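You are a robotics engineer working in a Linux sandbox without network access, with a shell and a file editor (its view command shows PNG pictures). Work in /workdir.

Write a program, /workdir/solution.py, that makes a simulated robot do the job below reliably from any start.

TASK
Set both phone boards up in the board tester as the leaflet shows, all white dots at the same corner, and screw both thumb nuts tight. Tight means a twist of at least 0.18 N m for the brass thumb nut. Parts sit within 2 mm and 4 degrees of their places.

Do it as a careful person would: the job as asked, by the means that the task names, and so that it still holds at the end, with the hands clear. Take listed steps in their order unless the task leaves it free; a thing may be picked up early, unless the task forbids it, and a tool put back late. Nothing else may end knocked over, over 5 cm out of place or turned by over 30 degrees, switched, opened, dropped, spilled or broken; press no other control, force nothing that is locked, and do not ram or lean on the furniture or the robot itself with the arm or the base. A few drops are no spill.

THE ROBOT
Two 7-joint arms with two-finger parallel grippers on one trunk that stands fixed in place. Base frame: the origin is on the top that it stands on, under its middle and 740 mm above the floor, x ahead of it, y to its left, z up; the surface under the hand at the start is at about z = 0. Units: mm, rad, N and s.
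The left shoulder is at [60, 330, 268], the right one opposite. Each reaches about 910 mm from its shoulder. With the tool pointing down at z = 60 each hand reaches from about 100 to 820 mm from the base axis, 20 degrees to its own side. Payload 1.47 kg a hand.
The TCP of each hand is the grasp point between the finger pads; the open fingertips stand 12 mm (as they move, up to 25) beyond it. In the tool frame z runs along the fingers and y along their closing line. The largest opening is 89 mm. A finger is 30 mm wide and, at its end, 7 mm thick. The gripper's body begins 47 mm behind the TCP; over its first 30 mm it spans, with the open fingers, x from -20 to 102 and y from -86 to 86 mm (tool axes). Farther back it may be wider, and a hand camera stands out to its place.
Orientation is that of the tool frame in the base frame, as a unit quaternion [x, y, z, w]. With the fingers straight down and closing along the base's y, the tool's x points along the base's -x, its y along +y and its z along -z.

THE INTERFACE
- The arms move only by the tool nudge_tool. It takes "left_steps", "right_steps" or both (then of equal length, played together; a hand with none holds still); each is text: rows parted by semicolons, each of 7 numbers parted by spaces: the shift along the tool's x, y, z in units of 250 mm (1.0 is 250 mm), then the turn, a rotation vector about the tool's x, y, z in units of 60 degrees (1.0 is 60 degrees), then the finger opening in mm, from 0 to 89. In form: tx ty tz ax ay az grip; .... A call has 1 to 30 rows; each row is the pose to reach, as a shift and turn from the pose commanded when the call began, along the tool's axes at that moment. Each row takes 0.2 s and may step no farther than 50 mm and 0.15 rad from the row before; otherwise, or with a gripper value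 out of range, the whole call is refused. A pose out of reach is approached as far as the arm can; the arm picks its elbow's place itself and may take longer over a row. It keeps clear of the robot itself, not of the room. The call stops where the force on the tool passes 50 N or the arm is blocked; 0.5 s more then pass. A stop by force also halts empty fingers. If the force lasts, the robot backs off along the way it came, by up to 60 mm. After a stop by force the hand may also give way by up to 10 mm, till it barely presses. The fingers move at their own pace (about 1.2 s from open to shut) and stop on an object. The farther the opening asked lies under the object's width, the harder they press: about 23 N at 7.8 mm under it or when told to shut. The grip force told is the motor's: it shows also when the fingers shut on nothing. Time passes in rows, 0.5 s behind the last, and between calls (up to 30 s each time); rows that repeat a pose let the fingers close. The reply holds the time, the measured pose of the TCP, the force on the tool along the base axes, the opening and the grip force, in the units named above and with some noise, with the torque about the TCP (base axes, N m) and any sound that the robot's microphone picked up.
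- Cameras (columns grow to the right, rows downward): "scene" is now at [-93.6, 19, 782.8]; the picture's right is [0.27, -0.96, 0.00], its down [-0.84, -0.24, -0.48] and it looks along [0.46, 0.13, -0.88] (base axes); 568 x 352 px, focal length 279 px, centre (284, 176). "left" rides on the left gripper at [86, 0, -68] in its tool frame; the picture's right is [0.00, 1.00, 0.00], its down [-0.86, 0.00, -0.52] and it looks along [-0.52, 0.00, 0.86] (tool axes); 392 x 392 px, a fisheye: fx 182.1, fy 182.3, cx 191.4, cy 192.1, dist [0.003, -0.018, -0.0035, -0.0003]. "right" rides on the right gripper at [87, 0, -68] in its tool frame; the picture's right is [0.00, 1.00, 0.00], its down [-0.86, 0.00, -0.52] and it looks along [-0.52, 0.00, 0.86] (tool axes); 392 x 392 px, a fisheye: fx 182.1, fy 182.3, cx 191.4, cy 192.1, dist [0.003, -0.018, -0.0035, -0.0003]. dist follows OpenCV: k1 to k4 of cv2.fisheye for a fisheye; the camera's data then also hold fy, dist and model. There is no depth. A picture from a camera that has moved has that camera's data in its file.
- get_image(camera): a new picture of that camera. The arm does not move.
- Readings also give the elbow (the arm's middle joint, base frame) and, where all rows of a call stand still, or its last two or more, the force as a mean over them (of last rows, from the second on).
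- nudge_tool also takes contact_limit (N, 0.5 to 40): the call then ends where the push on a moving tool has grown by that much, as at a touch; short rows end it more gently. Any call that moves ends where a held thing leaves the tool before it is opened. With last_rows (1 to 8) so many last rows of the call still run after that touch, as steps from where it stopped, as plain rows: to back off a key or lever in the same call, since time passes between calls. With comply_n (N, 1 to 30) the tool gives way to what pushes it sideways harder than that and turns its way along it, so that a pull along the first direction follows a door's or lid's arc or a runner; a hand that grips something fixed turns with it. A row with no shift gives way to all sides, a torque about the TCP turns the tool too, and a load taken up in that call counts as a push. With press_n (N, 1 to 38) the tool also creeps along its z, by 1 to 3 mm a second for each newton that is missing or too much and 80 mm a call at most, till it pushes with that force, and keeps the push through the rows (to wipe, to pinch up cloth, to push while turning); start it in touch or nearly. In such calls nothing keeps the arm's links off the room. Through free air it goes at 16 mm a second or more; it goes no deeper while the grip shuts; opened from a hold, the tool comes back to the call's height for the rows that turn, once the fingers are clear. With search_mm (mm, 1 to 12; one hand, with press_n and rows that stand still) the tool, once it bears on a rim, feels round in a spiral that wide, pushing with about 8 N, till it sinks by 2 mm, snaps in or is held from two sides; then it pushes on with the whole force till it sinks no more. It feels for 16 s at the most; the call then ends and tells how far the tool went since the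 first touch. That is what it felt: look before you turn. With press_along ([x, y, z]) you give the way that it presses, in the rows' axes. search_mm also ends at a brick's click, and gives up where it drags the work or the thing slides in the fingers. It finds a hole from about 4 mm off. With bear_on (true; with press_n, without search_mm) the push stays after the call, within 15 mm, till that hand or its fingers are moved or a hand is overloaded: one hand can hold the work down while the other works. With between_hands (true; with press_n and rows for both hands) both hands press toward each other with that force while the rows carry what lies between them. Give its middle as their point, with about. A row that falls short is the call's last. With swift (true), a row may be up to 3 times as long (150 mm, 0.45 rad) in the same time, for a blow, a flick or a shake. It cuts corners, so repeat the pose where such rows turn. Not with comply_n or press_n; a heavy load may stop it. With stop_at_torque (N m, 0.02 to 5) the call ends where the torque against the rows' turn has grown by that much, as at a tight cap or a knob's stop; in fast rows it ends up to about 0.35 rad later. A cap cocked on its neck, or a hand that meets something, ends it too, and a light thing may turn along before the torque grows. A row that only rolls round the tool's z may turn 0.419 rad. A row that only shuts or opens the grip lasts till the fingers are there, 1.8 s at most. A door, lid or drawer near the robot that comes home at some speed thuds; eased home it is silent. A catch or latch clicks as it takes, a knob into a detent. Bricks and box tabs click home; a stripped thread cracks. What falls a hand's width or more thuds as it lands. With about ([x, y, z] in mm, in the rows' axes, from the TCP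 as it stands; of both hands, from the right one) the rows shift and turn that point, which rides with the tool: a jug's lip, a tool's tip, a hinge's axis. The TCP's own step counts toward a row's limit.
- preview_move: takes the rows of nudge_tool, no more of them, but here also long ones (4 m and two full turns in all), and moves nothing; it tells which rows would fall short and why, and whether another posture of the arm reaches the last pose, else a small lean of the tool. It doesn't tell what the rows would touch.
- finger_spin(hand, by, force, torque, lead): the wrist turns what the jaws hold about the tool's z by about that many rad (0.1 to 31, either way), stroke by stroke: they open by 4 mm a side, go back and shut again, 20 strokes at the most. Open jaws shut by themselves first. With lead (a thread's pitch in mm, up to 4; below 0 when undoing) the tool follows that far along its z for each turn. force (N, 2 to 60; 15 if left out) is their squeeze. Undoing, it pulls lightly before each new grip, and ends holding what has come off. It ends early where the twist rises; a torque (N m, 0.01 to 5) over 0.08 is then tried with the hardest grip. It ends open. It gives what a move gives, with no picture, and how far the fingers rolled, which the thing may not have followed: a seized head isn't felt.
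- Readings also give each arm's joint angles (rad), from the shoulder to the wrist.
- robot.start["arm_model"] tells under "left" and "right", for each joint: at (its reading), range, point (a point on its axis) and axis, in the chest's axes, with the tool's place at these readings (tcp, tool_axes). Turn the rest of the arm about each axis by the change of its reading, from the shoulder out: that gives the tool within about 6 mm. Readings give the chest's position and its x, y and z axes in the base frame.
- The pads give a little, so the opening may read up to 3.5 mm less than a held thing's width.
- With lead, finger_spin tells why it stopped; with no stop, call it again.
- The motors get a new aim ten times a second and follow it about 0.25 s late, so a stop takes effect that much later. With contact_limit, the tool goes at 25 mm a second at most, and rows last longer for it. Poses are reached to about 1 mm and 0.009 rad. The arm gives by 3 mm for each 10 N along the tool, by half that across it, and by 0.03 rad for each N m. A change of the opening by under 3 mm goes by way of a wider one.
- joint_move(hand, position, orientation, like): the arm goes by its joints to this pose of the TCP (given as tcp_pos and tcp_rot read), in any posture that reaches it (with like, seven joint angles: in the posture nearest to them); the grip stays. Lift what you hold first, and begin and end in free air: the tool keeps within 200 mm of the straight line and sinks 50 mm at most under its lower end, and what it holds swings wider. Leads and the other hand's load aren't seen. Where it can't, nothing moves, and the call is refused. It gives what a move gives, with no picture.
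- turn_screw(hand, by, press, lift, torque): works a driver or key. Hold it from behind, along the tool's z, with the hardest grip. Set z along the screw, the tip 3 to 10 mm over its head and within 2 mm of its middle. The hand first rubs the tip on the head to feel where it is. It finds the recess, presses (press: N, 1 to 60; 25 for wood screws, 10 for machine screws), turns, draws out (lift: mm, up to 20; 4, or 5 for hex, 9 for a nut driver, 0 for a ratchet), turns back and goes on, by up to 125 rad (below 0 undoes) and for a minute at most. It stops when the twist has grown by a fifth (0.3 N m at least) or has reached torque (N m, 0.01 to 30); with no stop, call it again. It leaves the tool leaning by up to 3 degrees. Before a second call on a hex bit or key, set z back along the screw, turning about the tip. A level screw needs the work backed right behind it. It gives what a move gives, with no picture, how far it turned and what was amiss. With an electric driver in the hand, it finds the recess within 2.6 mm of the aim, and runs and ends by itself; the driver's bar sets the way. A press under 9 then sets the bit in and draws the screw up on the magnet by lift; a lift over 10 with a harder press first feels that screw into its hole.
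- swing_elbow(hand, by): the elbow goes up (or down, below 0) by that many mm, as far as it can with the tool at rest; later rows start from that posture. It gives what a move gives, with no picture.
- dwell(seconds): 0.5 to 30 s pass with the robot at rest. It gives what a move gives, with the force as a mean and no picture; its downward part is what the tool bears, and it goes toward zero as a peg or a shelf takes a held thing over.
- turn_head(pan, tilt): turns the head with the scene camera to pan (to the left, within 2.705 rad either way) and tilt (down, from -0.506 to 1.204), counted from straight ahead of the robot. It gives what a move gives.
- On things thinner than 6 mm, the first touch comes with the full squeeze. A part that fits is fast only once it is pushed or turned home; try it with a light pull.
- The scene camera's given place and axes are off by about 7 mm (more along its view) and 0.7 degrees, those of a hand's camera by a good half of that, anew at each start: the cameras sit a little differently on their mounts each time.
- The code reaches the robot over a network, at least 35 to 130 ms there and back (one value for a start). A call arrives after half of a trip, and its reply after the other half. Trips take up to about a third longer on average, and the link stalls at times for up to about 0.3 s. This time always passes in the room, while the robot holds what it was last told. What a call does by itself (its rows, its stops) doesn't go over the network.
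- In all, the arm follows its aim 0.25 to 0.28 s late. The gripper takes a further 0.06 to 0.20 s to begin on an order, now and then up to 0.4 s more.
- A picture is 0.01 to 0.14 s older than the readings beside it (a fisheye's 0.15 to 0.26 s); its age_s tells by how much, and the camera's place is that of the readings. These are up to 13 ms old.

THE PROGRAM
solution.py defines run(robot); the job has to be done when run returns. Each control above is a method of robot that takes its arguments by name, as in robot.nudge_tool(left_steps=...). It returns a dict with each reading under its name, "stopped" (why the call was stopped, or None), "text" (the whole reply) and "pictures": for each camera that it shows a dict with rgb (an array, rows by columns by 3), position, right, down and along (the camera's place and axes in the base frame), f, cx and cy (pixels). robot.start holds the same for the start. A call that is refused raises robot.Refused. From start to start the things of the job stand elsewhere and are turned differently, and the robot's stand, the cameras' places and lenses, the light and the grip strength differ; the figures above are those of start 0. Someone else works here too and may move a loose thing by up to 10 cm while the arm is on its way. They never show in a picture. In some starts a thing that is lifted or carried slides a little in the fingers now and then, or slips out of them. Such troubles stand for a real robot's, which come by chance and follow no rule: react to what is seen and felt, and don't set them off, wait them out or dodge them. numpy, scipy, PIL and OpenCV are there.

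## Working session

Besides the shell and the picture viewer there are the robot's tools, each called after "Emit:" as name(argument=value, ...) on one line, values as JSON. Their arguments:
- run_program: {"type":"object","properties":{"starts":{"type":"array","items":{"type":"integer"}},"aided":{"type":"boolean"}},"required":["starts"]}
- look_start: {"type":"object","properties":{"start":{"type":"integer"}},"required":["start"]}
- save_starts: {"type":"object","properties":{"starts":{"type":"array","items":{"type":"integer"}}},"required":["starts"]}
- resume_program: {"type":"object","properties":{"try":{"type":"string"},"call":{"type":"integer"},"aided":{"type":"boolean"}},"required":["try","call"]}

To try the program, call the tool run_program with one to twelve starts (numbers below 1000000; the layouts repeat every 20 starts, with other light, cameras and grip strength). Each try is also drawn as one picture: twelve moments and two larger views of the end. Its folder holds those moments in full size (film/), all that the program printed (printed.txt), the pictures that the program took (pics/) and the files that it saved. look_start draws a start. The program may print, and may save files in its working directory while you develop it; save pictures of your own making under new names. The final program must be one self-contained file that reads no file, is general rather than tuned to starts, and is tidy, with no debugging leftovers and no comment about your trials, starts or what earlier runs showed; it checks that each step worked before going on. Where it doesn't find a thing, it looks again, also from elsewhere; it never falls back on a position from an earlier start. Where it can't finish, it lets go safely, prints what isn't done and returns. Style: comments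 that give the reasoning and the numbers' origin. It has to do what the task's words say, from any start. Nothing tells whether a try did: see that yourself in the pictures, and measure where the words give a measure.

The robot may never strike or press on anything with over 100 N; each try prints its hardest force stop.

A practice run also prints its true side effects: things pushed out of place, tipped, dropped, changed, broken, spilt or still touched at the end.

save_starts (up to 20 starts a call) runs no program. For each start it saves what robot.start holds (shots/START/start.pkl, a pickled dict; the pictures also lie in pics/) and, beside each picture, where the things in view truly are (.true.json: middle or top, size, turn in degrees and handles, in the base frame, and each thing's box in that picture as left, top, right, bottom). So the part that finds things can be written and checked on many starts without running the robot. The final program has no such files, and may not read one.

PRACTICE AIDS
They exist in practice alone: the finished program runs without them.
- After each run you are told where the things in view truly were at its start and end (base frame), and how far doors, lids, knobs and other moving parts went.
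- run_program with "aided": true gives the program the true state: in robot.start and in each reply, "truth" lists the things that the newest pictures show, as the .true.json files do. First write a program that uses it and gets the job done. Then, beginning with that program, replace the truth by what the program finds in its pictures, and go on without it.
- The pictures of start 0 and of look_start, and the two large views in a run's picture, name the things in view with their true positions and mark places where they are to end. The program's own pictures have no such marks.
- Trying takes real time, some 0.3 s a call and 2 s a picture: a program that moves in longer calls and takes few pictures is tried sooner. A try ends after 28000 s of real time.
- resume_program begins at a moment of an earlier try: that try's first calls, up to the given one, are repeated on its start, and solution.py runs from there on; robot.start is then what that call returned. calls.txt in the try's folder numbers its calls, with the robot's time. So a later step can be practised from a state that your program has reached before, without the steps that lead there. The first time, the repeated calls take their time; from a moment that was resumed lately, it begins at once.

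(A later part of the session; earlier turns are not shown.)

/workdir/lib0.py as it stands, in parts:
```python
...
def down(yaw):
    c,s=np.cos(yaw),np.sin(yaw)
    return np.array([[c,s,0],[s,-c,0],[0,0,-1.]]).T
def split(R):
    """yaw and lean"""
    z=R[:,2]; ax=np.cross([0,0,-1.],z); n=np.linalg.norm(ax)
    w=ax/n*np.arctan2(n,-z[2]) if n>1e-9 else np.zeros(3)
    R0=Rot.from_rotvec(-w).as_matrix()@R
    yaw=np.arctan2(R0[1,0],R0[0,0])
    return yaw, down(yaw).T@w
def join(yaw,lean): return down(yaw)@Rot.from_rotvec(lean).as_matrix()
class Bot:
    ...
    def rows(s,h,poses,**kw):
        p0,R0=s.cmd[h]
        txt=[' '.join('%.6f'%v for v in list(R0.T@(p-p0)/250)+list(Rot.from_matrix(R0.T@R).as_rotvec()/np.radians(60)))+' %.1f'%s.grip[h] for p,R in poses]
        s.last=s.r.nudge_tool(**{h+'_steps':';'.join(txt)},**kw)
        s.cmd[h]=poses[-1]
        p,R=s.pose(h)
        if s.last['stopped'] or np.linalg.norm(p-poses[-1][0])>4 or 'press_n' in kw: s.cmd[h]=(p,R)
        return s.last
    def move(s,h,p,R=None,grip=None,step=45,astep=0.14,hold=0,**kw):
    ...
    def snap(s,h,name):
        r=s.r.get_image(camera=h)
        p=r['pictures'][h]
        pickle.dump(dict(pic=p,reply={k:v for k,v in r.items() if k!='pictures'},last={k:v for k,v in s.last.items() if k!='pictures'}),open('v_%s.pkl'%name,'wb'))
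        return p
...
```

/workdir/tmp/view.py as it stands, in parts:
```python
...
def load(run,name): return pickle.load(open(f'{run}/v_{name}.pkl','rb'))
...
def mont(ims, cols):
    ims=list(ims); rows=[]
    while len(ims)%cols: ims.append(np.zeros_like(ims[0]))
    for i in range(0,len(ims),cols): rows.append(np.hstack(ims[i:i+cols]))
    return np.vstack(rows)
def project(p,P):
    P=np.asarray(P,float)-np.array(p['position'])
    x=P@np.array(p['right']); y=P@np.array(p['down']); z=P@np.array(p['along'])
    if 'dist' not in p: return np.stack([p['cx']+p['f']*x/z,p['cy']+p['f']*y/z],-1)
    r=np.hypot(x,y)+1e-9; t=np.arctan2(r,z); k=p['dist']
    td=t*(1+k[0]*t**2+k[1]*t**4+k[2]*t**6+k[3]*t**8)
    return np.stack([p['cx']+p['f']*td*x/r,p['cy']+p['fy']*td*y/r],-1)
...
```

```bash
cd /workdir; cut -c1-400 runs/005_start0/printed.txt
```

```text
7 pressure plate 119 -101.0 left hand would fall short: row 2, 3 (row 2: the arm would meet the robot's body; short by 35.0 mm and 0.262 rad; no clear posture reaches the last pose from here)
7 pressure plate 119 79.0 left hand would fall short: row 2, 3 (row 2: the arm would meet the robot's body; short by 44.0 mm and 0.262 rad; no clear posture reaches the last pose from here)
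7 locating plate 204 -101.0 every row is in reach
7 locating plate 204 79.0 every row is in reach
15 pressure plate 151 -90.0 left hand would fall short: row 3 (row 3: the arm would meet the robot's body; short by 70.0 mm and 0.0 rad; no clear posture reaches the last pose from here; it does with the tool turned by [-0.262, 0.0, 0.0] rad about the base axes)
15 pressure plate 151 90.0 left hand would fall short: row 3 (row 3: the arm would meet the robot's body; short by 71.0 mm and 0.0 rad; no clear posture reaches the last pose from here; it does with the tool turned by [0.0, 0.262, 0.0] rad about the base axes)
15 locating plate 234 -90.0 every row is in reach
15 locating plate 234 90.0 every row is in reach
17 pressure plate 154 -97.0 left hand would fall short: row 3 (row 3: joint 2, 4 at its end (1 is at the shoulder); short by 39.0 mm and 0.0 rad; another posture of the arm reaches the last pose)
17 pressure plate 154 83.0 left hand would fall short: row 3 (row 3: joint 2, 4 at its end (1 is at the shoulder); short by 40.0 mm and 0.0 rad; another posture of the arm reaches the last pose)
17 locating plate 232 -97.0 every row is in reach
17 locating plate 232 83.0 every row is in reach
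16 pressure plate 168 -87.0 left hand would fall short: row 3 (row 3: joint 2, 4 at its end (1 is at the shoulder); short by 10.0 mm and 0.0 rad; another posture of the arm reaches the last pose)
16 pressure plate 168 93.0 left hand would fall short: row 3 (row 3: joint 2, 4 at its end (1 is at the shoulder); short by 10.0 mm and 0.0 rad; another posture of the arm reaches the last pose)
16 locating plate 251 -87.0 every row is in reach
16 locating plate 251 93.0 every row is in reach
6 pressure plate 183 -68.0 every row is in reach
6 pressure plate 183 112.0 every row is in reach
6 locating plate 267 -68.0 every row is in reach
6 locating plate 267 112.0 every row is in reach
2 pressure plate 184 -73.0 every row is in reach
2 pressure plate 184 107.0 every row is in reach
2 locating plate 267 -73.0 every row is in reach
2 locating plate 267 107.0 every row is in reach
1 pressure plate 190 -95.0 every row is in reach
1 pressure plate 190 85.0 every row is in reach
1 locating plate 275 -95.0 every row is in reach
1 locating plate 275 85.0 every row is in reach
9 pressure plate 197 -98.0 every row is in reach
9 pressure plate 197 82.0 every row is in reach
9 locating plate 280 -98.0 every row is in reach
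9 locating plate 280 82.0 every row is in reach
12 pressure plate 211 -94.0 every row is in reach
12 pressure plate 211 86.0 every row is in reach
12 locating plate 293 -94.0 every row is in reach
12 locating plate 293 86.0 every row is in reach
([300.1, 600.8, 200.6], [0.922, 0.388, 0.002, 0.001], [-0.5, -0.1, -0.2], 88.9, None, [-0.199, -0.408, -0.6, 2.454, -0.258, 1.042, 0.168])
R 7 pressure plate 639 -101.0 right hand would fall short: row 2, 3 (row 2: the arm would meet the robot's body; short by 22.0 mm and 0.209 rad; no clear posture reaches the last pose from here)
R 7 pressure plate 639 79.0 right hand would fall short: row 2, 3 (row 2: the arm would meet the other arm; short by 37.0 mm and 0.07 rad; no clear posture reaches the last pose from here)
R 15 pressure plate 717 -90.0 right hand would fall short: row 2, 3 (row 2: the arm would meet the other arm; short by 19.0 mm and 0.14 rad; no clear posture reaches the last pose from here; it does with the tool turned by [0.367, 0.367, 0.0] rad about the base axes)
R 15 pressure plate 717 90.0 right hand would fall short: row 2, 3 (row 2: the arm would meet the other arm; short by 13.0 mm and 0.035 rad; no clear posture reaches the last pose from here; it does with the tool turned by [0.367, 0.367, 0.0] rad about the base axes)
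R 17 pressure plate 732 -97.0 right hand would fall short: row 2, 3 (row 2: the arm is stretched; short by 14.0 mm and 0.087 rad; no clear posture reaches the last pose from here; it does with the tool turned by [0.419, 0.332, 0.0] rad about the base axes)
R 17 pressure plate 732 83.0 right hand would fall short: row 2, 3 (row 2: the arm is stretched; short by 17.0 mm and 0.035 rad; no clear posture reaches the last pose from here; it does with the tool turned by [0.419, 0.332, 0.0] rad about the base axes)
R 2 pressure plate 691 -73.0 every row is in reach
R 2 pressure plate 691 107.0 every row is in reach
R 1 pressure plate 669 -95.0 every row is in reach
R 1 pressure plate 669 85.0 every row is in reach
```

```bash
cd /workdir; python3 -c "
import sys; sys.path.insert(0,'tmp')
from view import *
r='runs/004_start0'
def crop(n,c,w=200,h=200,s=3):
    p=load(r,n)['pic']; u,v=project(p,c).astype(int)
    im=cv2.copyMakeBorder(p['rgb'][...,::-1],200,200,200,200,0)[v+200-h//2:v+200+h//2,u+200-w//2:u+200+w//2]
    return cv2.resize(im,None,fx=s,fy=s,interpolation=cv2.INTER_CUBIC)
cv2.imwrite('tmp/a.png',mont([crop('base_1',[256,22,30]),crop('base_2',[256,22,30]),crop('base_4',[256,22,30]),crop('loc_4',[370,289,22]),crop('pin_4',[453,270,22]),crop('press_4',[287,308,25]),crop('loc_2',[370,289,22]),crop('logic_4',[418,-69,20],100,100,6),crop('sig_4',[489,-83,20],100,100,6)],3))
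"
```

```text
(no output)
```

View /workdir/tmp/a.png

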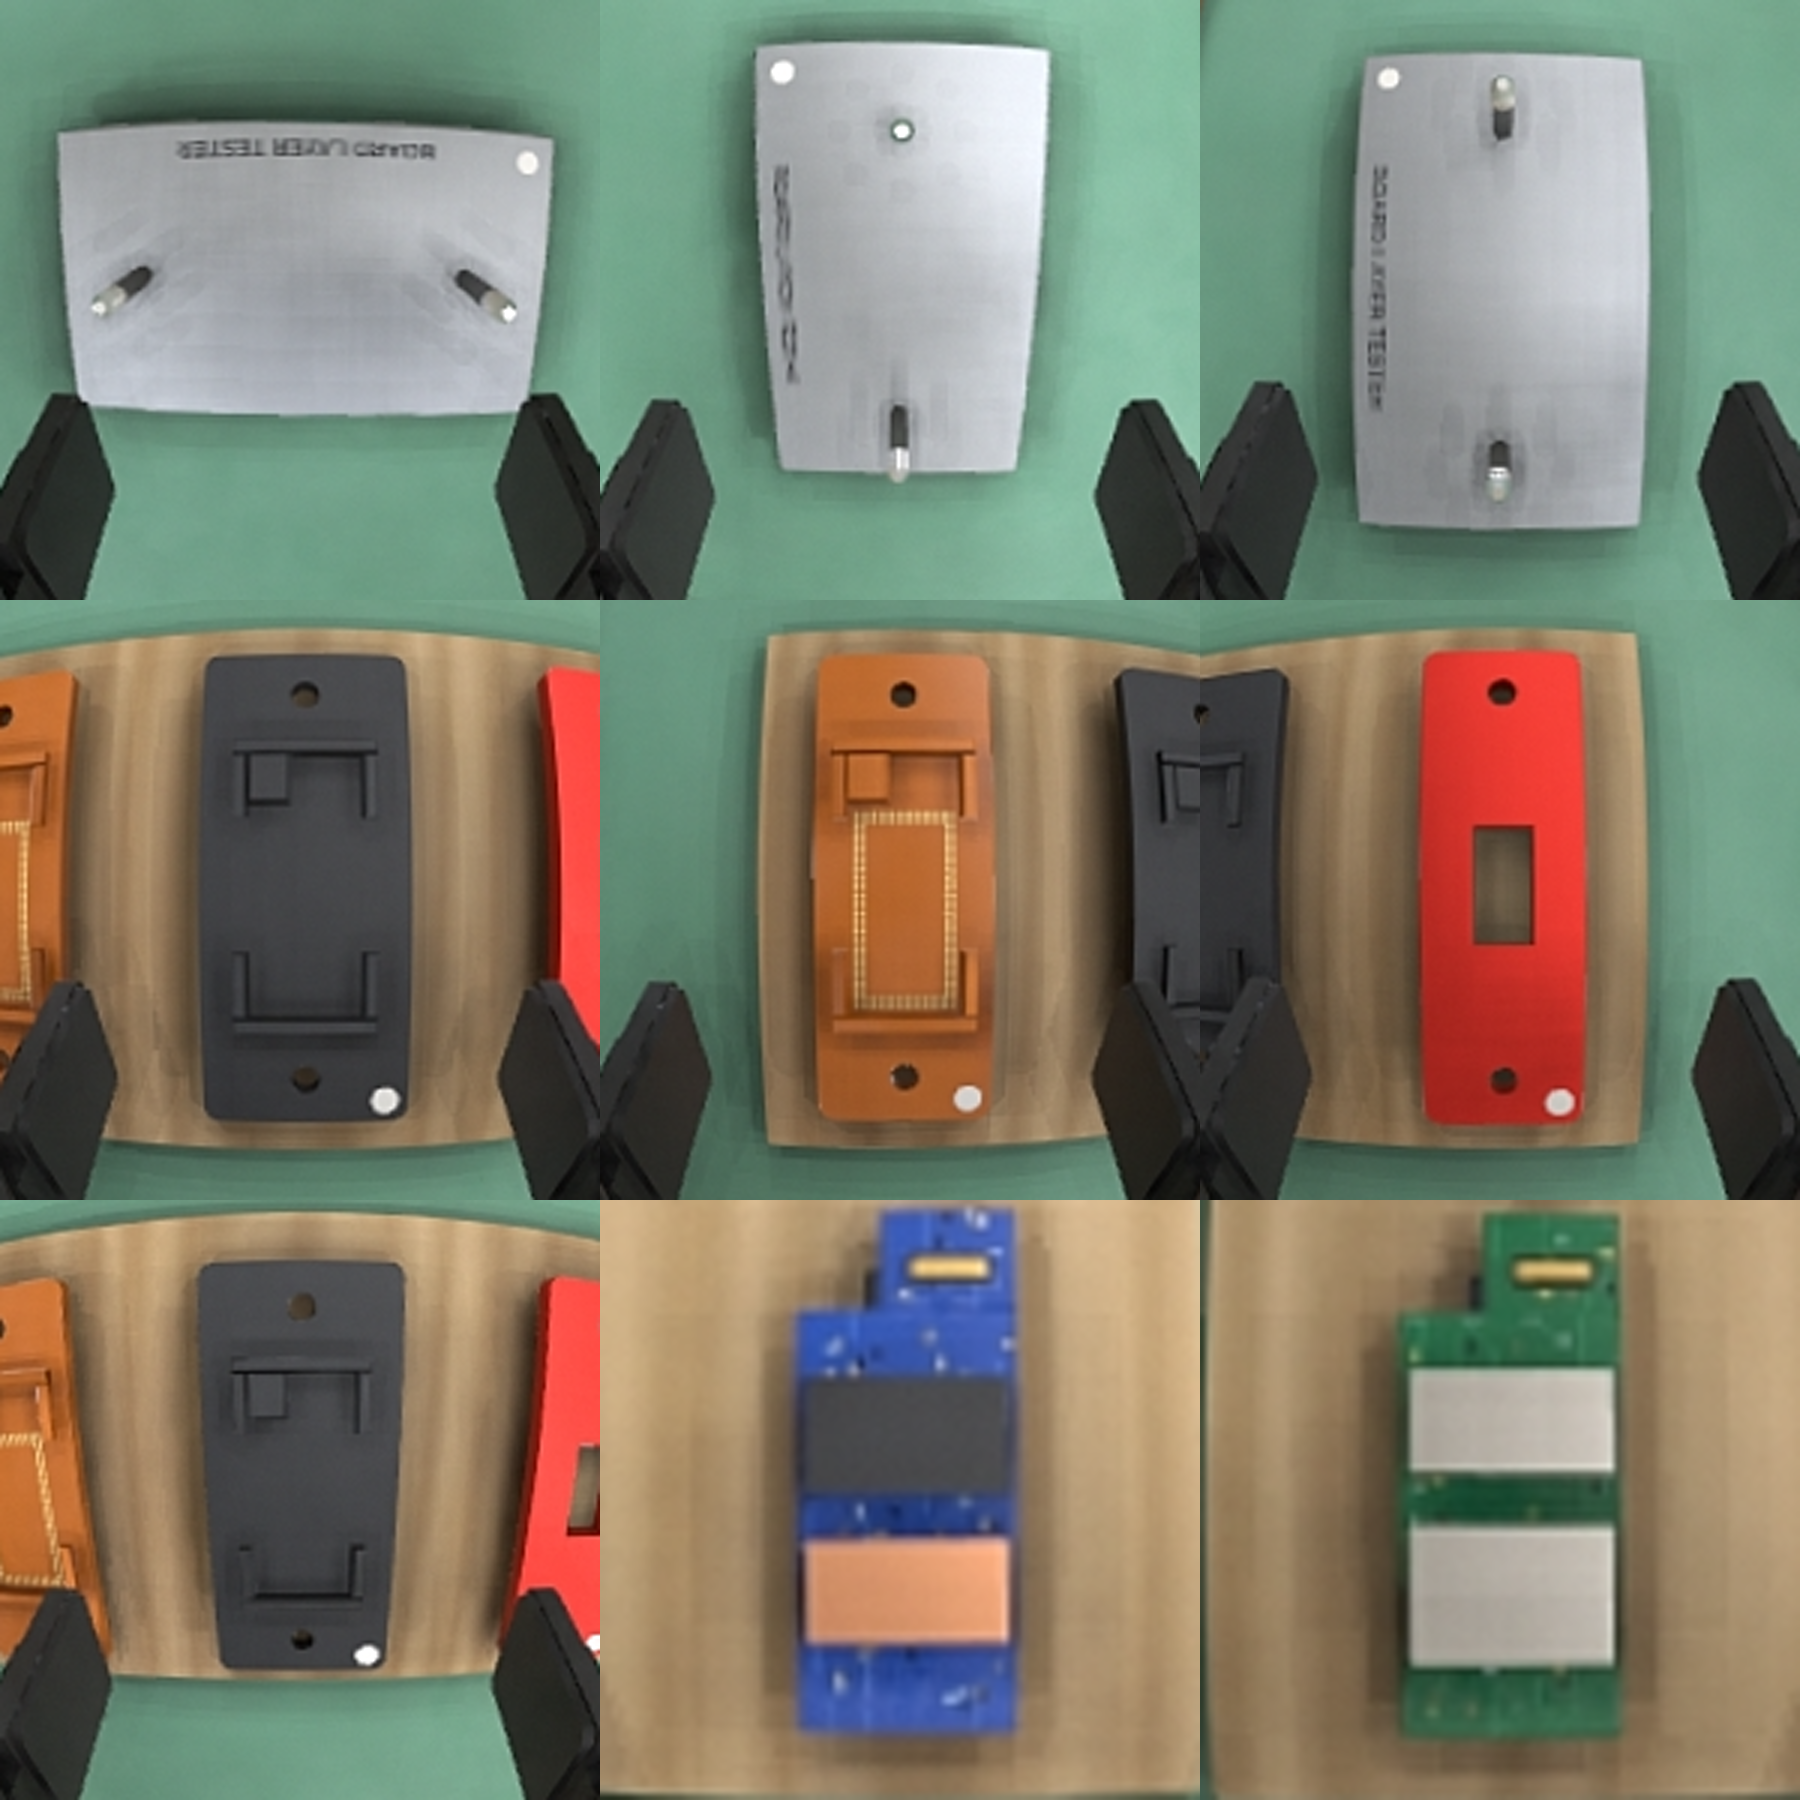

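```bash
cd /workdir; cat > tmp/fit0.py <<'E'
import sys; sys.path.insert(0,'tmp')
from view import load, mont
import numpy as np, cv2
from scipy.spatial.transform import Rotation as Rot
from scipy.optimize import least_squares
from scipy.ndimage import map_coordinates, gaussian_filter1d
np.set_printoptions(precision=3,suppress=True,linewidth=180)
class V:
    def __init__(s,p):
        s.p=p; s.img=p['rgb'].astype(np.float32); s.p0=np.array(p['position']); 
        s.R0=Rot.from_matrix(np.array([p['right'],p['down'],p['along']]).T).as_matrix()
    def cam(s,m): return s.p0+s.R0@m[:3], s.R0@Rot.from_rotvec(m[3:6]).as_matrix()
    def proj(s,P,m):
        c,R=s.cam(m); q=(P-c)@R; r=np.hypot(q[...,0],q[...,1])+1e-9; t=np.arctan2(r,q[...,2]); k=s.p['dist']
        td=t*(1+k[0]*t**2+k[1]*t**4+k[2]*t**6+k[3]*t**8)*(1+m[6])
        return np.stack([s.p['cx']+m[7]+s.p['f']*td*q[...,0]/r,s.p['cy']+m[8]+s.p['fy']*td*q[...,1]/r],-1)
    def ortho(s,c,yaw,w,h,sc,m):
        u=(np.arange(int(w*sc))+.5)/sc-w/2; v=h/2-(np.arange(int(h*sc))+.5)/sc
        U,W=np.meshgrid(u,v); cs,sn=np.cos(yaw),np.sin(yaw)
        P=np.stack([c[0]+cs*U-sn*W,c[1]+sn*U+cs*W,np.full_like(U,c[2])],-1)
        mm=s.proj(P,m).astype(np.float32)
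        return cv2.remap(s.p['rgb'][...,::-1].copy(),mm[...,0],mm[...,1],cv2.INTER_CUBIC)
def line(a,b,n):
    a,b=np.array(a,float),np.array(b,float); t=(b-a)/np.linalg.norm(b-a)
    P=a+(b-a)*((np.arange(n)+.5)/n)[:,None]
    return np.c_[P,np.tile([t[1],-t[0]],(n,1)),np.ones(n)]
def circ(x,y,r,n=12):
    a=np.arange(n)*2*np.pi/n
    return np.c_[x+r*np.cos(a),y+r*np.sin(a),np.cos(a),np.sin(a),np.zeros(n)]
def rect(l,w,c):
    return np.vstack([line((-l+c,-w),(l-c,-w),30),line((l,-w+c),(l,w-c),14),line((l-c,w),(-l+c,w),30),line((-l,w-c),(-l,-w+c),14)])
def model(n,s):
    if n=='base': return np.vstack([rect(s[0],s[1],3),circ(s[2],s[3],s[4])])
    if n in('logic','sig'):
        l,w,a,b=s[:4]
        return np.vstack([line((-l+1,-w),(l-1,-w),20),line((l,-w+1),(l,b-1),8),line((l-1,b),(a+5,b),3),line((a,b+2),(a,w-1),4),line((a-1,w),(-l+1,w),16),line((-l,w-1),(-l,-w+1),12)])
    return np.vstack([rect(s[0],s[1],5),circ(s[2],s[3],s[4]),circ(s[5],0,s[6]),circ(-s[5],0,s[6])])
O=dict(base=([256,22,np.radians(85),20],[75,45,-67,-37,3.5]),
 press=([287,308,np.radians(-103),25],[60,20,-54,-14,3.5,48,3.3]),
 loc=([370,289,np.radians(-103),22],[60,26,-54,-20,3.5,48,3.3]),
 pin=([453,270,np.radians(-103),22],[60,22,-54,-16,3.5,48,3.3]),
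 logic=([418,-69,np.radians(-101),19],[31,13,19,3]),
 sig=([489,-83,np.radians(-101),19],[31,13,19,3]))
def world(M,pose):
    c,s=np.cos(pose[2]),np.sin(pose[2]); R=np.array([[c,-s],[s,c]])
    return np.c_[M[:,:2]@R.T+pose[:2],np.full(len(M),pose[3])], np.c_[M[:,2:4]@R.T,np.zeros(len(M))]
def measure(v,M,pose,m,w):
    P,N=world(M,pose); u=v.proj(P,m); T=np.c_[-N[:,1],N[:,0],N[:,2]]
    t=v.proj(P+T*.1,m)-u; t/=np.linalg.norm(t,axis=1)[:,None]; n=np.c_[t[:,1],-t[:,0]]
    n*=np.sign(((v.proj(P+N*.1,m)-u)*n).sum(1))[:,None]
    k=np.arange(-w-2,w+2.01,.25); S=u[:,None]+n[:,None]*k[None,:,None]
    prof=np.stack([map_coordinates(v.img[...,c],[S[...,1],S[...,0]],order=1,mode='nearest') for c in range(3)],-1)
    g=np.linalg.norm(gaussian_filter1d(prof,2.0,axis=1,order=1),axis=2)*4
    i=np.argmax(g*np.exp(-.5*(k/w)**2)*(abs(k)<=w),1); 
    r=np.arange(len(M))
    for _ in range(4): i=np.clip(i+(g[r,i+1]>g[r,i])-(g[r,i-1]>g[r,i]).astype(int),1,len(k)-2)
    a,b,c=g[r,i-1],g[r,i],g[r,i+1]
    d=k[i]+.25*np.clip(.5*(a-c)/(a-2*b+c-1e-9),-1,1)
    cam=v.cam(m)[0]; facing=((cam-P)*N).sum(1)/(cam[2]-P[:,2])
    ok=(b>8)&((facing<0.03)|(M[:,4]==0))&~((u[:,1]>215)&(abs(u[:,0]-191)>58))&(u[:,1]<300)
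    return ok,u+n*d[:,None],n
def go(run,names,free_f=False,free_z=True,verbose=True):
    views=[(n,k,V(load(run,'%s_%d'%(n,k))['pic'])) for n in names for k in range(5)]
    m=np.zeros(9); pose={n:np.array(O[n][0],float) for n in names}; sh={n:np.array(O[n][1],float) for n in names}
    def unpack(x):
        m=x[:9]; i=9; po={}; s={}
        for n in names:
            po[n]=x[i:i+4]; i+=4; s[n]=x[i:i+len(sh[n])]; i+=len(sh[n])
        return m,po,s
    x=np.concatenate([m]+[np.r_[pose[n],sh[n]] for n in names]); x0=x.copy()
    for it,w in enumerate([7,6,4,3,2,1.5,1.5]):
        m,pose,sh=unpack(x)
        obs=[(n,k,v)+measure(v,model(n,sh[n]),pose[n],m,w) for n,k,v in views]
        sig=np.concatenate([[4,4,4,.01,.01,.01]+([.01,2,2] if free_f else [1e-6]*3)]+[np.r_[99,99,9,(1e-3 if it<3 or n=='press' else 3),np.full(len(sh[n]),1e-3 if it<3 else 2)] for n in names])
        def res(x,parts=False):
            m,po,s=unpack(x); out=[]; W={n:world(model(n,s[n]),po[n])[0] for n in names}
            for n,k,v,ok,q,nn in obs: out.append(((v.proj(W[n][ok],m)-q[ok])*nn[ok]).sum(1))
            return out if parts else np.concatenate(out+[(x-x0)/sig*.2])
        x=least_squares(res,x,loss='soft_l1' if it<3 else 'cauchy',f_scale=w/4,x_scale=np.minimum(sig,1),max_nfev=12).x
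    m,pose,sh=unpack(x)
    print('mount',m[:3],np.degrees(m[3:6]),m[6:])
    for n in names: print(n,pose[n][:2],np.degrees(pose[n][2]).round(2),pose[n][3].round(2),sh[n])
    for (n,k,v,ok,q,nn),r in zip(obs,res(x,True)):
        W=model(n,sh[n])
        f=lambda d: ((v.proj(world(W,pose[n]+np.r_[d,0])[0][ok],m)-q[ok])*nn[ok]).sum(1)
        s=least_squares(f,np.zeros(3),loss='cauchy',f_scale=.4)
        if verbose: print(n,k,ok.sum(),'med',np.median(abs(r)).round(2),'own shift',s.x[:2].round(2),np.degrees(s.x[2]).round(2),np.median(abs(s.fun)).round(2))
    return m,pose,sh,views
if __name__=='__main__':
    import pickle
    go('runs/004_start0',list(O),True,verbose=False)
    m,pose,sh,views=go('runs/004_start0',list(O),False)
    pickle.dump((m,pose,sh),open('tmp/fit0.pkl','wb'))
E
time python3 tmp/fit0.py
```

```text
mount [-0.911  3.848  2.058] [-0.365  0.043 -0.026] [-0.021 -0.25   1.083]
base [257.198  22.045] 84.62 18.98 [ 75.971  45.333 -67.576 -36.655   3.489]
press [287.406 307.539] -102.75 25.0 [ 60.626  20.012 -54.709 -14.223   3.547  48.591   3.435]
loc [370.31  288.463] -102.73 22.87 [ 60.645  26.232 -54.837 -20.29    3.589  48.594   3.467]
pin [452.966 269.716] -102.77 22.88 [ 60.725  22.247 -54.826 -16.298   3.543  48.652   3.387]
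logic [418.529 -69.192] -100.6 16.57 [31.706 13.223 19.463  2.9  ]
sig [490.    -77.453] -101.07 18.04 [30.525 12.06  17.765  5.154]
mount [-0.942  3.491 -0.335] [-0.145  0.14  -0.082] [-0. -0.  0.]
base [257.173  22.084] 84.67 19.33 [ 75.062  44.844 -66.803 -36.214   3.436]
press [287.4   307.563] -102.7 25.0 [ 60.247  19.916 -54.365 -14.144   3.518  48.315   3.415]
loc [370.298 288.468] -102.67 22.8 [ 60.274  26.103 -54.491 -20.173   3.56   48.337   3.446]
pin [452.959 269.729] -102.71 22.82 [ 60.336  22.138 -54.46  -16.219   3.517  48.382   3.364]
logic [418.496 -69.231] -100.5 16.66 [31.472 13.152 19.348  2.882]
sig [489.966 -77.566] -101.0 18.0 [30.431 12.022 17.674  3.361]
base 0 99 med 0.16 own shift [-0.1   0.08] -0.02 0.13
base 1 92 med 0.14 own shift [ 0.01 -0.17] 0.05 0.12
base 2 100 med 0.16 own shift [-0.02 -0.14] 0.04 0.18
base 3 70 med 0.15 own shift [-0.05  0.15] -0.09 0.13
base 4 100 med 0.12 own shift [0.07 0.03] -0.01 0.13
press 0 124 med 0.12 own shift [-0.07  0.05] -0.07 0.08
press 1 94 med 0.25 own shift [-0.25 -0.46] -0.07 0.15
press 2 124 med 0.2 own shift [-0.03 -0.31] -0.05 0.15
press 3 94 med 0.17 own shift [0.07 0.15] 0.09 0.12
press 4 124 med 0.23 own shift [0.13 0.22] 0.09 0.11
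loc 0 120 med 0.24 own shift [0.24 0.05] 0.01 0.12
loc 1 86 med 0.13 own shift [ 0.09 -0.1 ] 0.11 0.1
loc 2 124 med 0.16 own shift [0.1  0.05] -0.02 0.13
loc 3 94 med 0.16 own shift [-0.16 -0.17] 0.04 0.09
loc 4 123 med 0.22 own shift [-0.19  0.16] -0.01 0.09
pin 0 124 med 0.16 own shift [-0.01  0.02] 0.01 0.15
pin 1 94 med 0.22 own shift [-0.11  0.23] 0.04 0.15
pin 2 124 med 0.22 own shift [-0.09 -0.12] -0.01 0.22
pin 3 94 med 0.14 own shift [ 0.01 -0.11] -0.03 0.14
pin 4 124 med 0.18 own shift [ 0.14 -0.05] 0.01 0.14
logic 0 48 med 0.26 own shift [0.06 0.13] -0.02 0.26
logic 1 44 med 0.75 own shift [0.56 0.52] -0.4 0.17
logic 2 51 med 0.27 own shift [0.16 0.23] -0.06 0.2
logic 3 44 med 0.22 own shift [-0.02 -0.13] 0.21 0.19
logic 4 63 med 0.48 own shift [-0.23 -0.48] -0.12 0.17
sig 0 43 med 0.27 own shift [-0.13  0.18] -0.57 0.24
sig 1 37 med 0.33 own shift [0.16 0.06] 0.03 0.24
sig 2 48 med 0.21 own shift [0.1  0.12] -0.51 0.17
sig 3 32 med 0.32 own shift [-0.26 -0.38] 0.13 0.17
sig 4 60 med 0.1 own shift [-0.05 -0.06] 0.12 0.1
real	0m26.051s
user	0m35.211s
sys	0m0.379s
```

```bash
cd /workdir; cat > tmp/o1.py <<'E'
from fit0 import *
import pickle
m,pose,sh=pickle.load(open('tmp/fit0.pkl','rb'))
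def grid(im,w,h,sc):
    for x in range(-int(w/2)//5*5,int(w/2)+1,5):
        u=int((x+w/2)*sc); cv2.line(im,(u,0),(u,12),(0,255,255),1); cv2.line(im,(u,im.shape[0]//2-4),(u,im.shape[0]//2+4),(0,255,255),1)
        if x%10==0: cv2.putText(im,str(x),(u-8,26),0,.45,(0,255,255),1)
    for y in range(-int(h/2)//5*5,int(h/2)+1,5):
        v=int((h/2-y)*sc); cv2.line(im,(0,v),(12,v),(0,255,255),1); cv2.line(im,(im.shape[1]//2-4,v),(im.shape[1]//2+4,v),(0,255,255),1); cv2.putText(im,str(y),(14,v+4),0,.45,(0,255,255),1)
    return im
ims=[]
for n,k,z in [('loc',4,25),('loc',3,25),('pin',4,25),('pin',1,25),('logic',4,18.6),('sig',4,18.6)]:
    v=V(load('runs/004_start0','%s_%d'%(n,k))['pic']); p=pose[n].copy()
    if n=='sig': p[:2]=[489,-83]
    im=v.ortho([p[0],p[1],z],p[2],84,48,10,m)
    if n=='loc': im=np.clip(im*2.2,0,255).astype(np.uint8)
    ims.append(grid(im,84,48,10))
cv2.imwrite('tmp/a.png',mont(ims,2))
E
PYTHONPATH=tmp python3 tmp/o1.py
```

```text
Traceback (most recent call last):
  File "/workdir/tmp/o1.py", line 1, in <module>
    from fit0 import *
  File "/workdir/tmp/fit0.py", line 2, in <module>
    from view import load, mont
  File "/workdir/tmp/view.py", line 1, in <module>
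    import pickle, cv2, numpy as np, sys
ModuleNotFoundError: No module named 'cv2'
```

View /workdir/tmp/a.png

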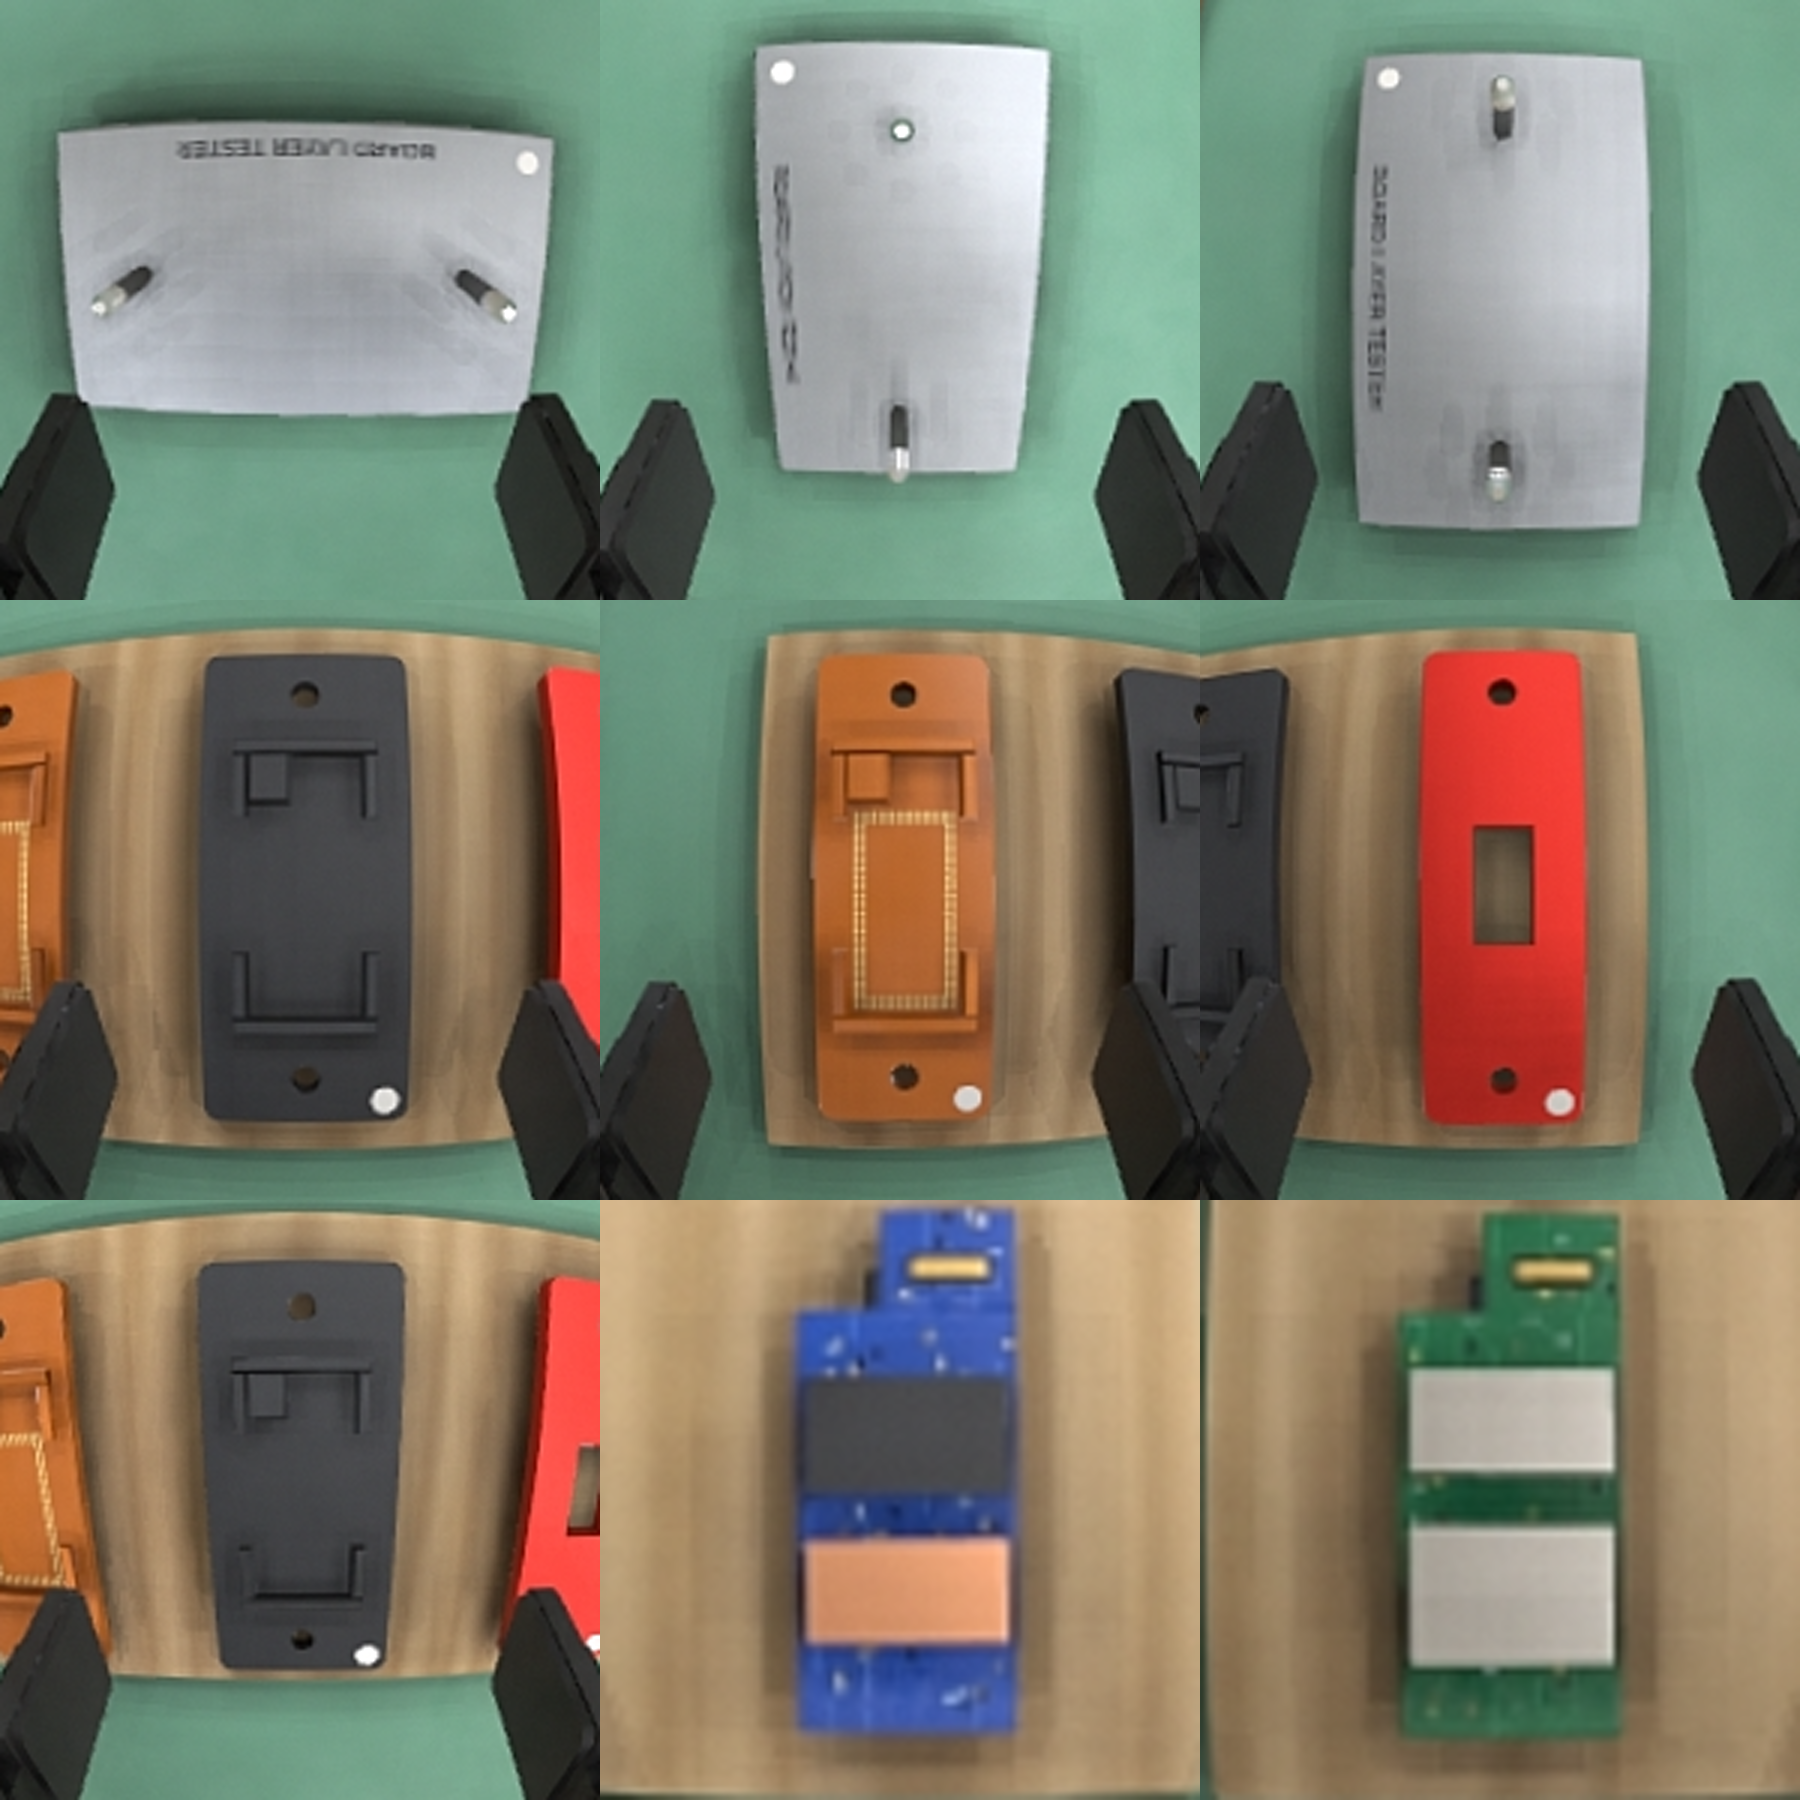

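```bash
cd /workdir; python3 tmp/o1.py
```

```text
(no output)
```

View /workdir/tmp/a.png

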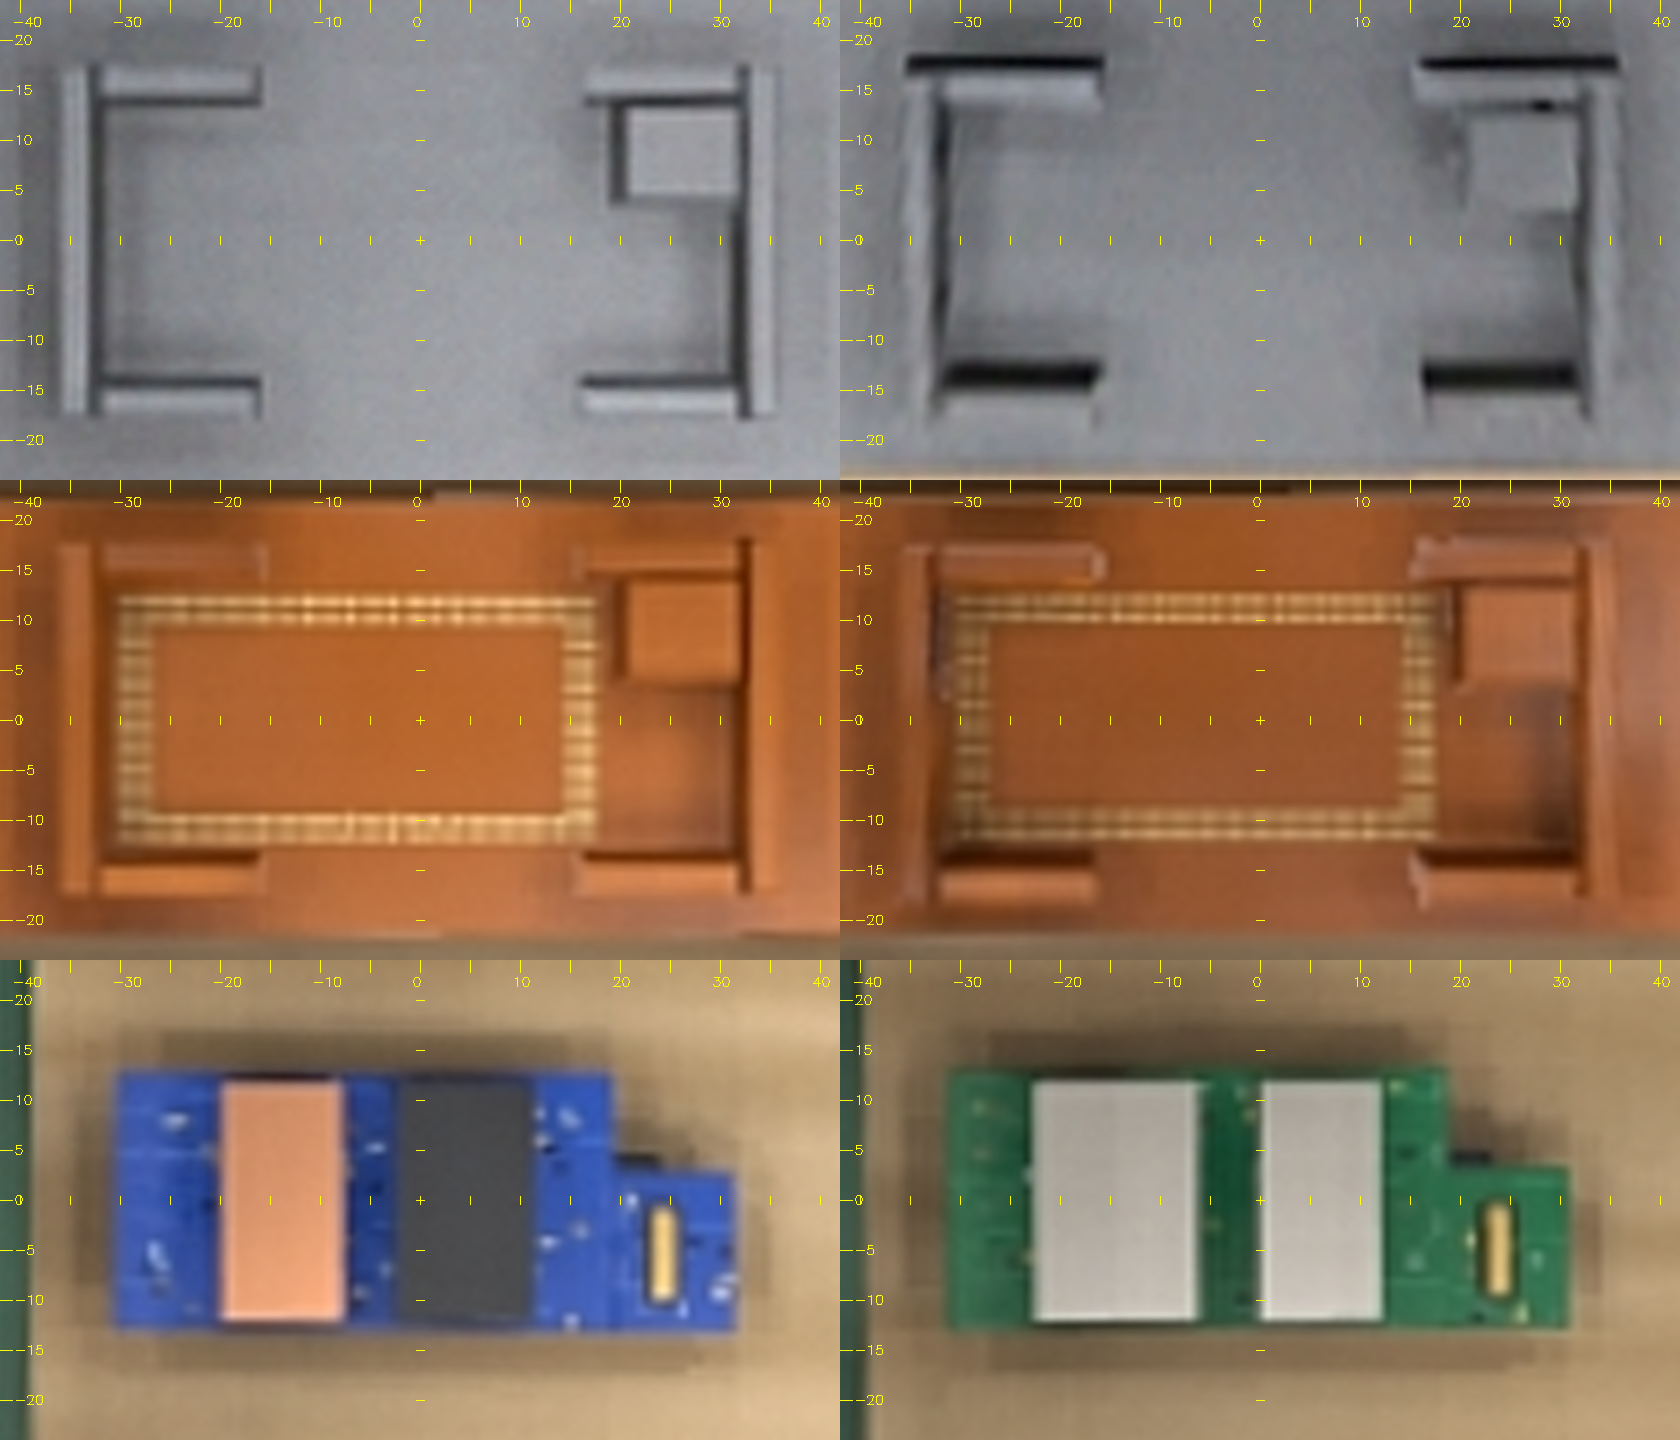

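```bash
cd /workdir; cat > body.py <<E
L=$(cat tmp/layouts.json)
E
cat >> body.py <<'E'
def run(robot):
    b=Bot(robot)
    s=[k for k in L if abs(L[k]['tester base'][0]-[t for t in robot.start['truth'] if t['name']=='tester base'][0]['centre'][0])<1.5 and abs(L[k]['tester base'][1]-[t for t in robot.start['truth'] if t['name']=='tester base'][0]['centre'][1])<1.5][0]
    print([t for t in robot.start['truth'] if 'nut' in t['name']])
    b.move('left',[400,350,250],down(0))
    h='right'
    def view(name,c,yaw,pitch,dist):
        R=down(yaw)@Rot.from_euler('y',31.1-pitch,degrees=True).as_matrix()
        look=R@np.array([-0.516,0,0.857])
        p=np.array(c)-look*dist-R@np.array([86,0,-68.])
        b.move(h,b.cmd[h][0]*[1,1,0]+[0,0,130])
        b.move(h,p*[1,1,0]+[0,0,130],R)
        r=b.move(h,p,R,hold=1); print(name,np.round(p),np.round(np.array(r[h+'_tcp_pos'])-p,1),r['stopped'],r[h+'_joint angles'])
        b.snap(h,name)
    b.move(h,[350,-200,280],down(np.pi/2))
    for i in (0,1):
        c=L[s]['nut%d'%i][:3]
        if s=='5' and i==0:
            view('up_0',c,np.pi/2,5,135); view('up_1',c,0,50,150); continue
        for k,(yaw,pitch) in enumerate([(-90,5),(-90,45),(180,40),(100,45),(-130,40)]):
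            view('nut%d_%d'%(i,k),c,np.radians(yaw),pitch,135+(15 if pitch>15 else 0))
    b.move(h,b.cmd[h][0]*[1,1,0]+[-30,0,200])
    b.move('right',[300,-400,250],down(0))
    if s!='17': return
    h='left'
    b.move(h,[400,330,120],down(0.))
    print(robot.swing_elbow(hand='left',by=200)['text'])
    def prev(h,p,yaw,lean,g):
        p0,R0=b.cmd[h]; rows=[]
        y0,_=split(R0)
        for pp,yy,ll in [((p0+p+[0,0,60])/2,(y0+yaw)/2,lean/2),(p+[0,0,60],yaw,lean),(p,yaw,lean)]:
            rows.append(' '.join('%.6f'%v for v in list(R0.T@(pp-p0)/250)+list(Rot.from_matrix(R0.T@join(yy,ll)).as_rotvec()/np.radians(60)))+' %.1f'%g)
        t=robot.preview_move(**{h+'_steps':';'.join(rows)})['text']
        return 'OK ' if 'every row' in t else 'alt' if 'another posture' in t else ' - '
    for s in ['7','15','17']:
        x,y,z,yaw0=L[s]['pressure plate']
        for dy in (0,180):
            yaw=np.radians(yaw0+dy); print(s,yaw0+dy,'rows: offset; columns: lean y 0,15,30,45,-15; lean x 15,30; (15,30),(30,30)')
            sg=1 if dy==0 else -1
            for off in (0,-25,-45,45):
                out=[]
                for lx,ly in [(0,0),(0,15),(0,30),(0,45),(0,-15),(15,0),(30,0),(15,30),(30,30)]:
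                    lean=np.radians([-sg*lx,ly,0]); R=join(yaw,lean)
                    tip=np.array([x+off*np.cos(yaw),y+off*np.sin(yaw),16.])
                    out.append(prev(h,tip-R[:,2]*23,yaw,lean,52))
                print('  ',off,out)
            print(np.round(join(yaw,np.radians([-sg*30,0,0]))[:,2],2),np.round(join(yaw,np.radians([0,30,0]))[:,2],2))
E
cat lib0.py body.py > solution.py
```

```text
(no output)
```

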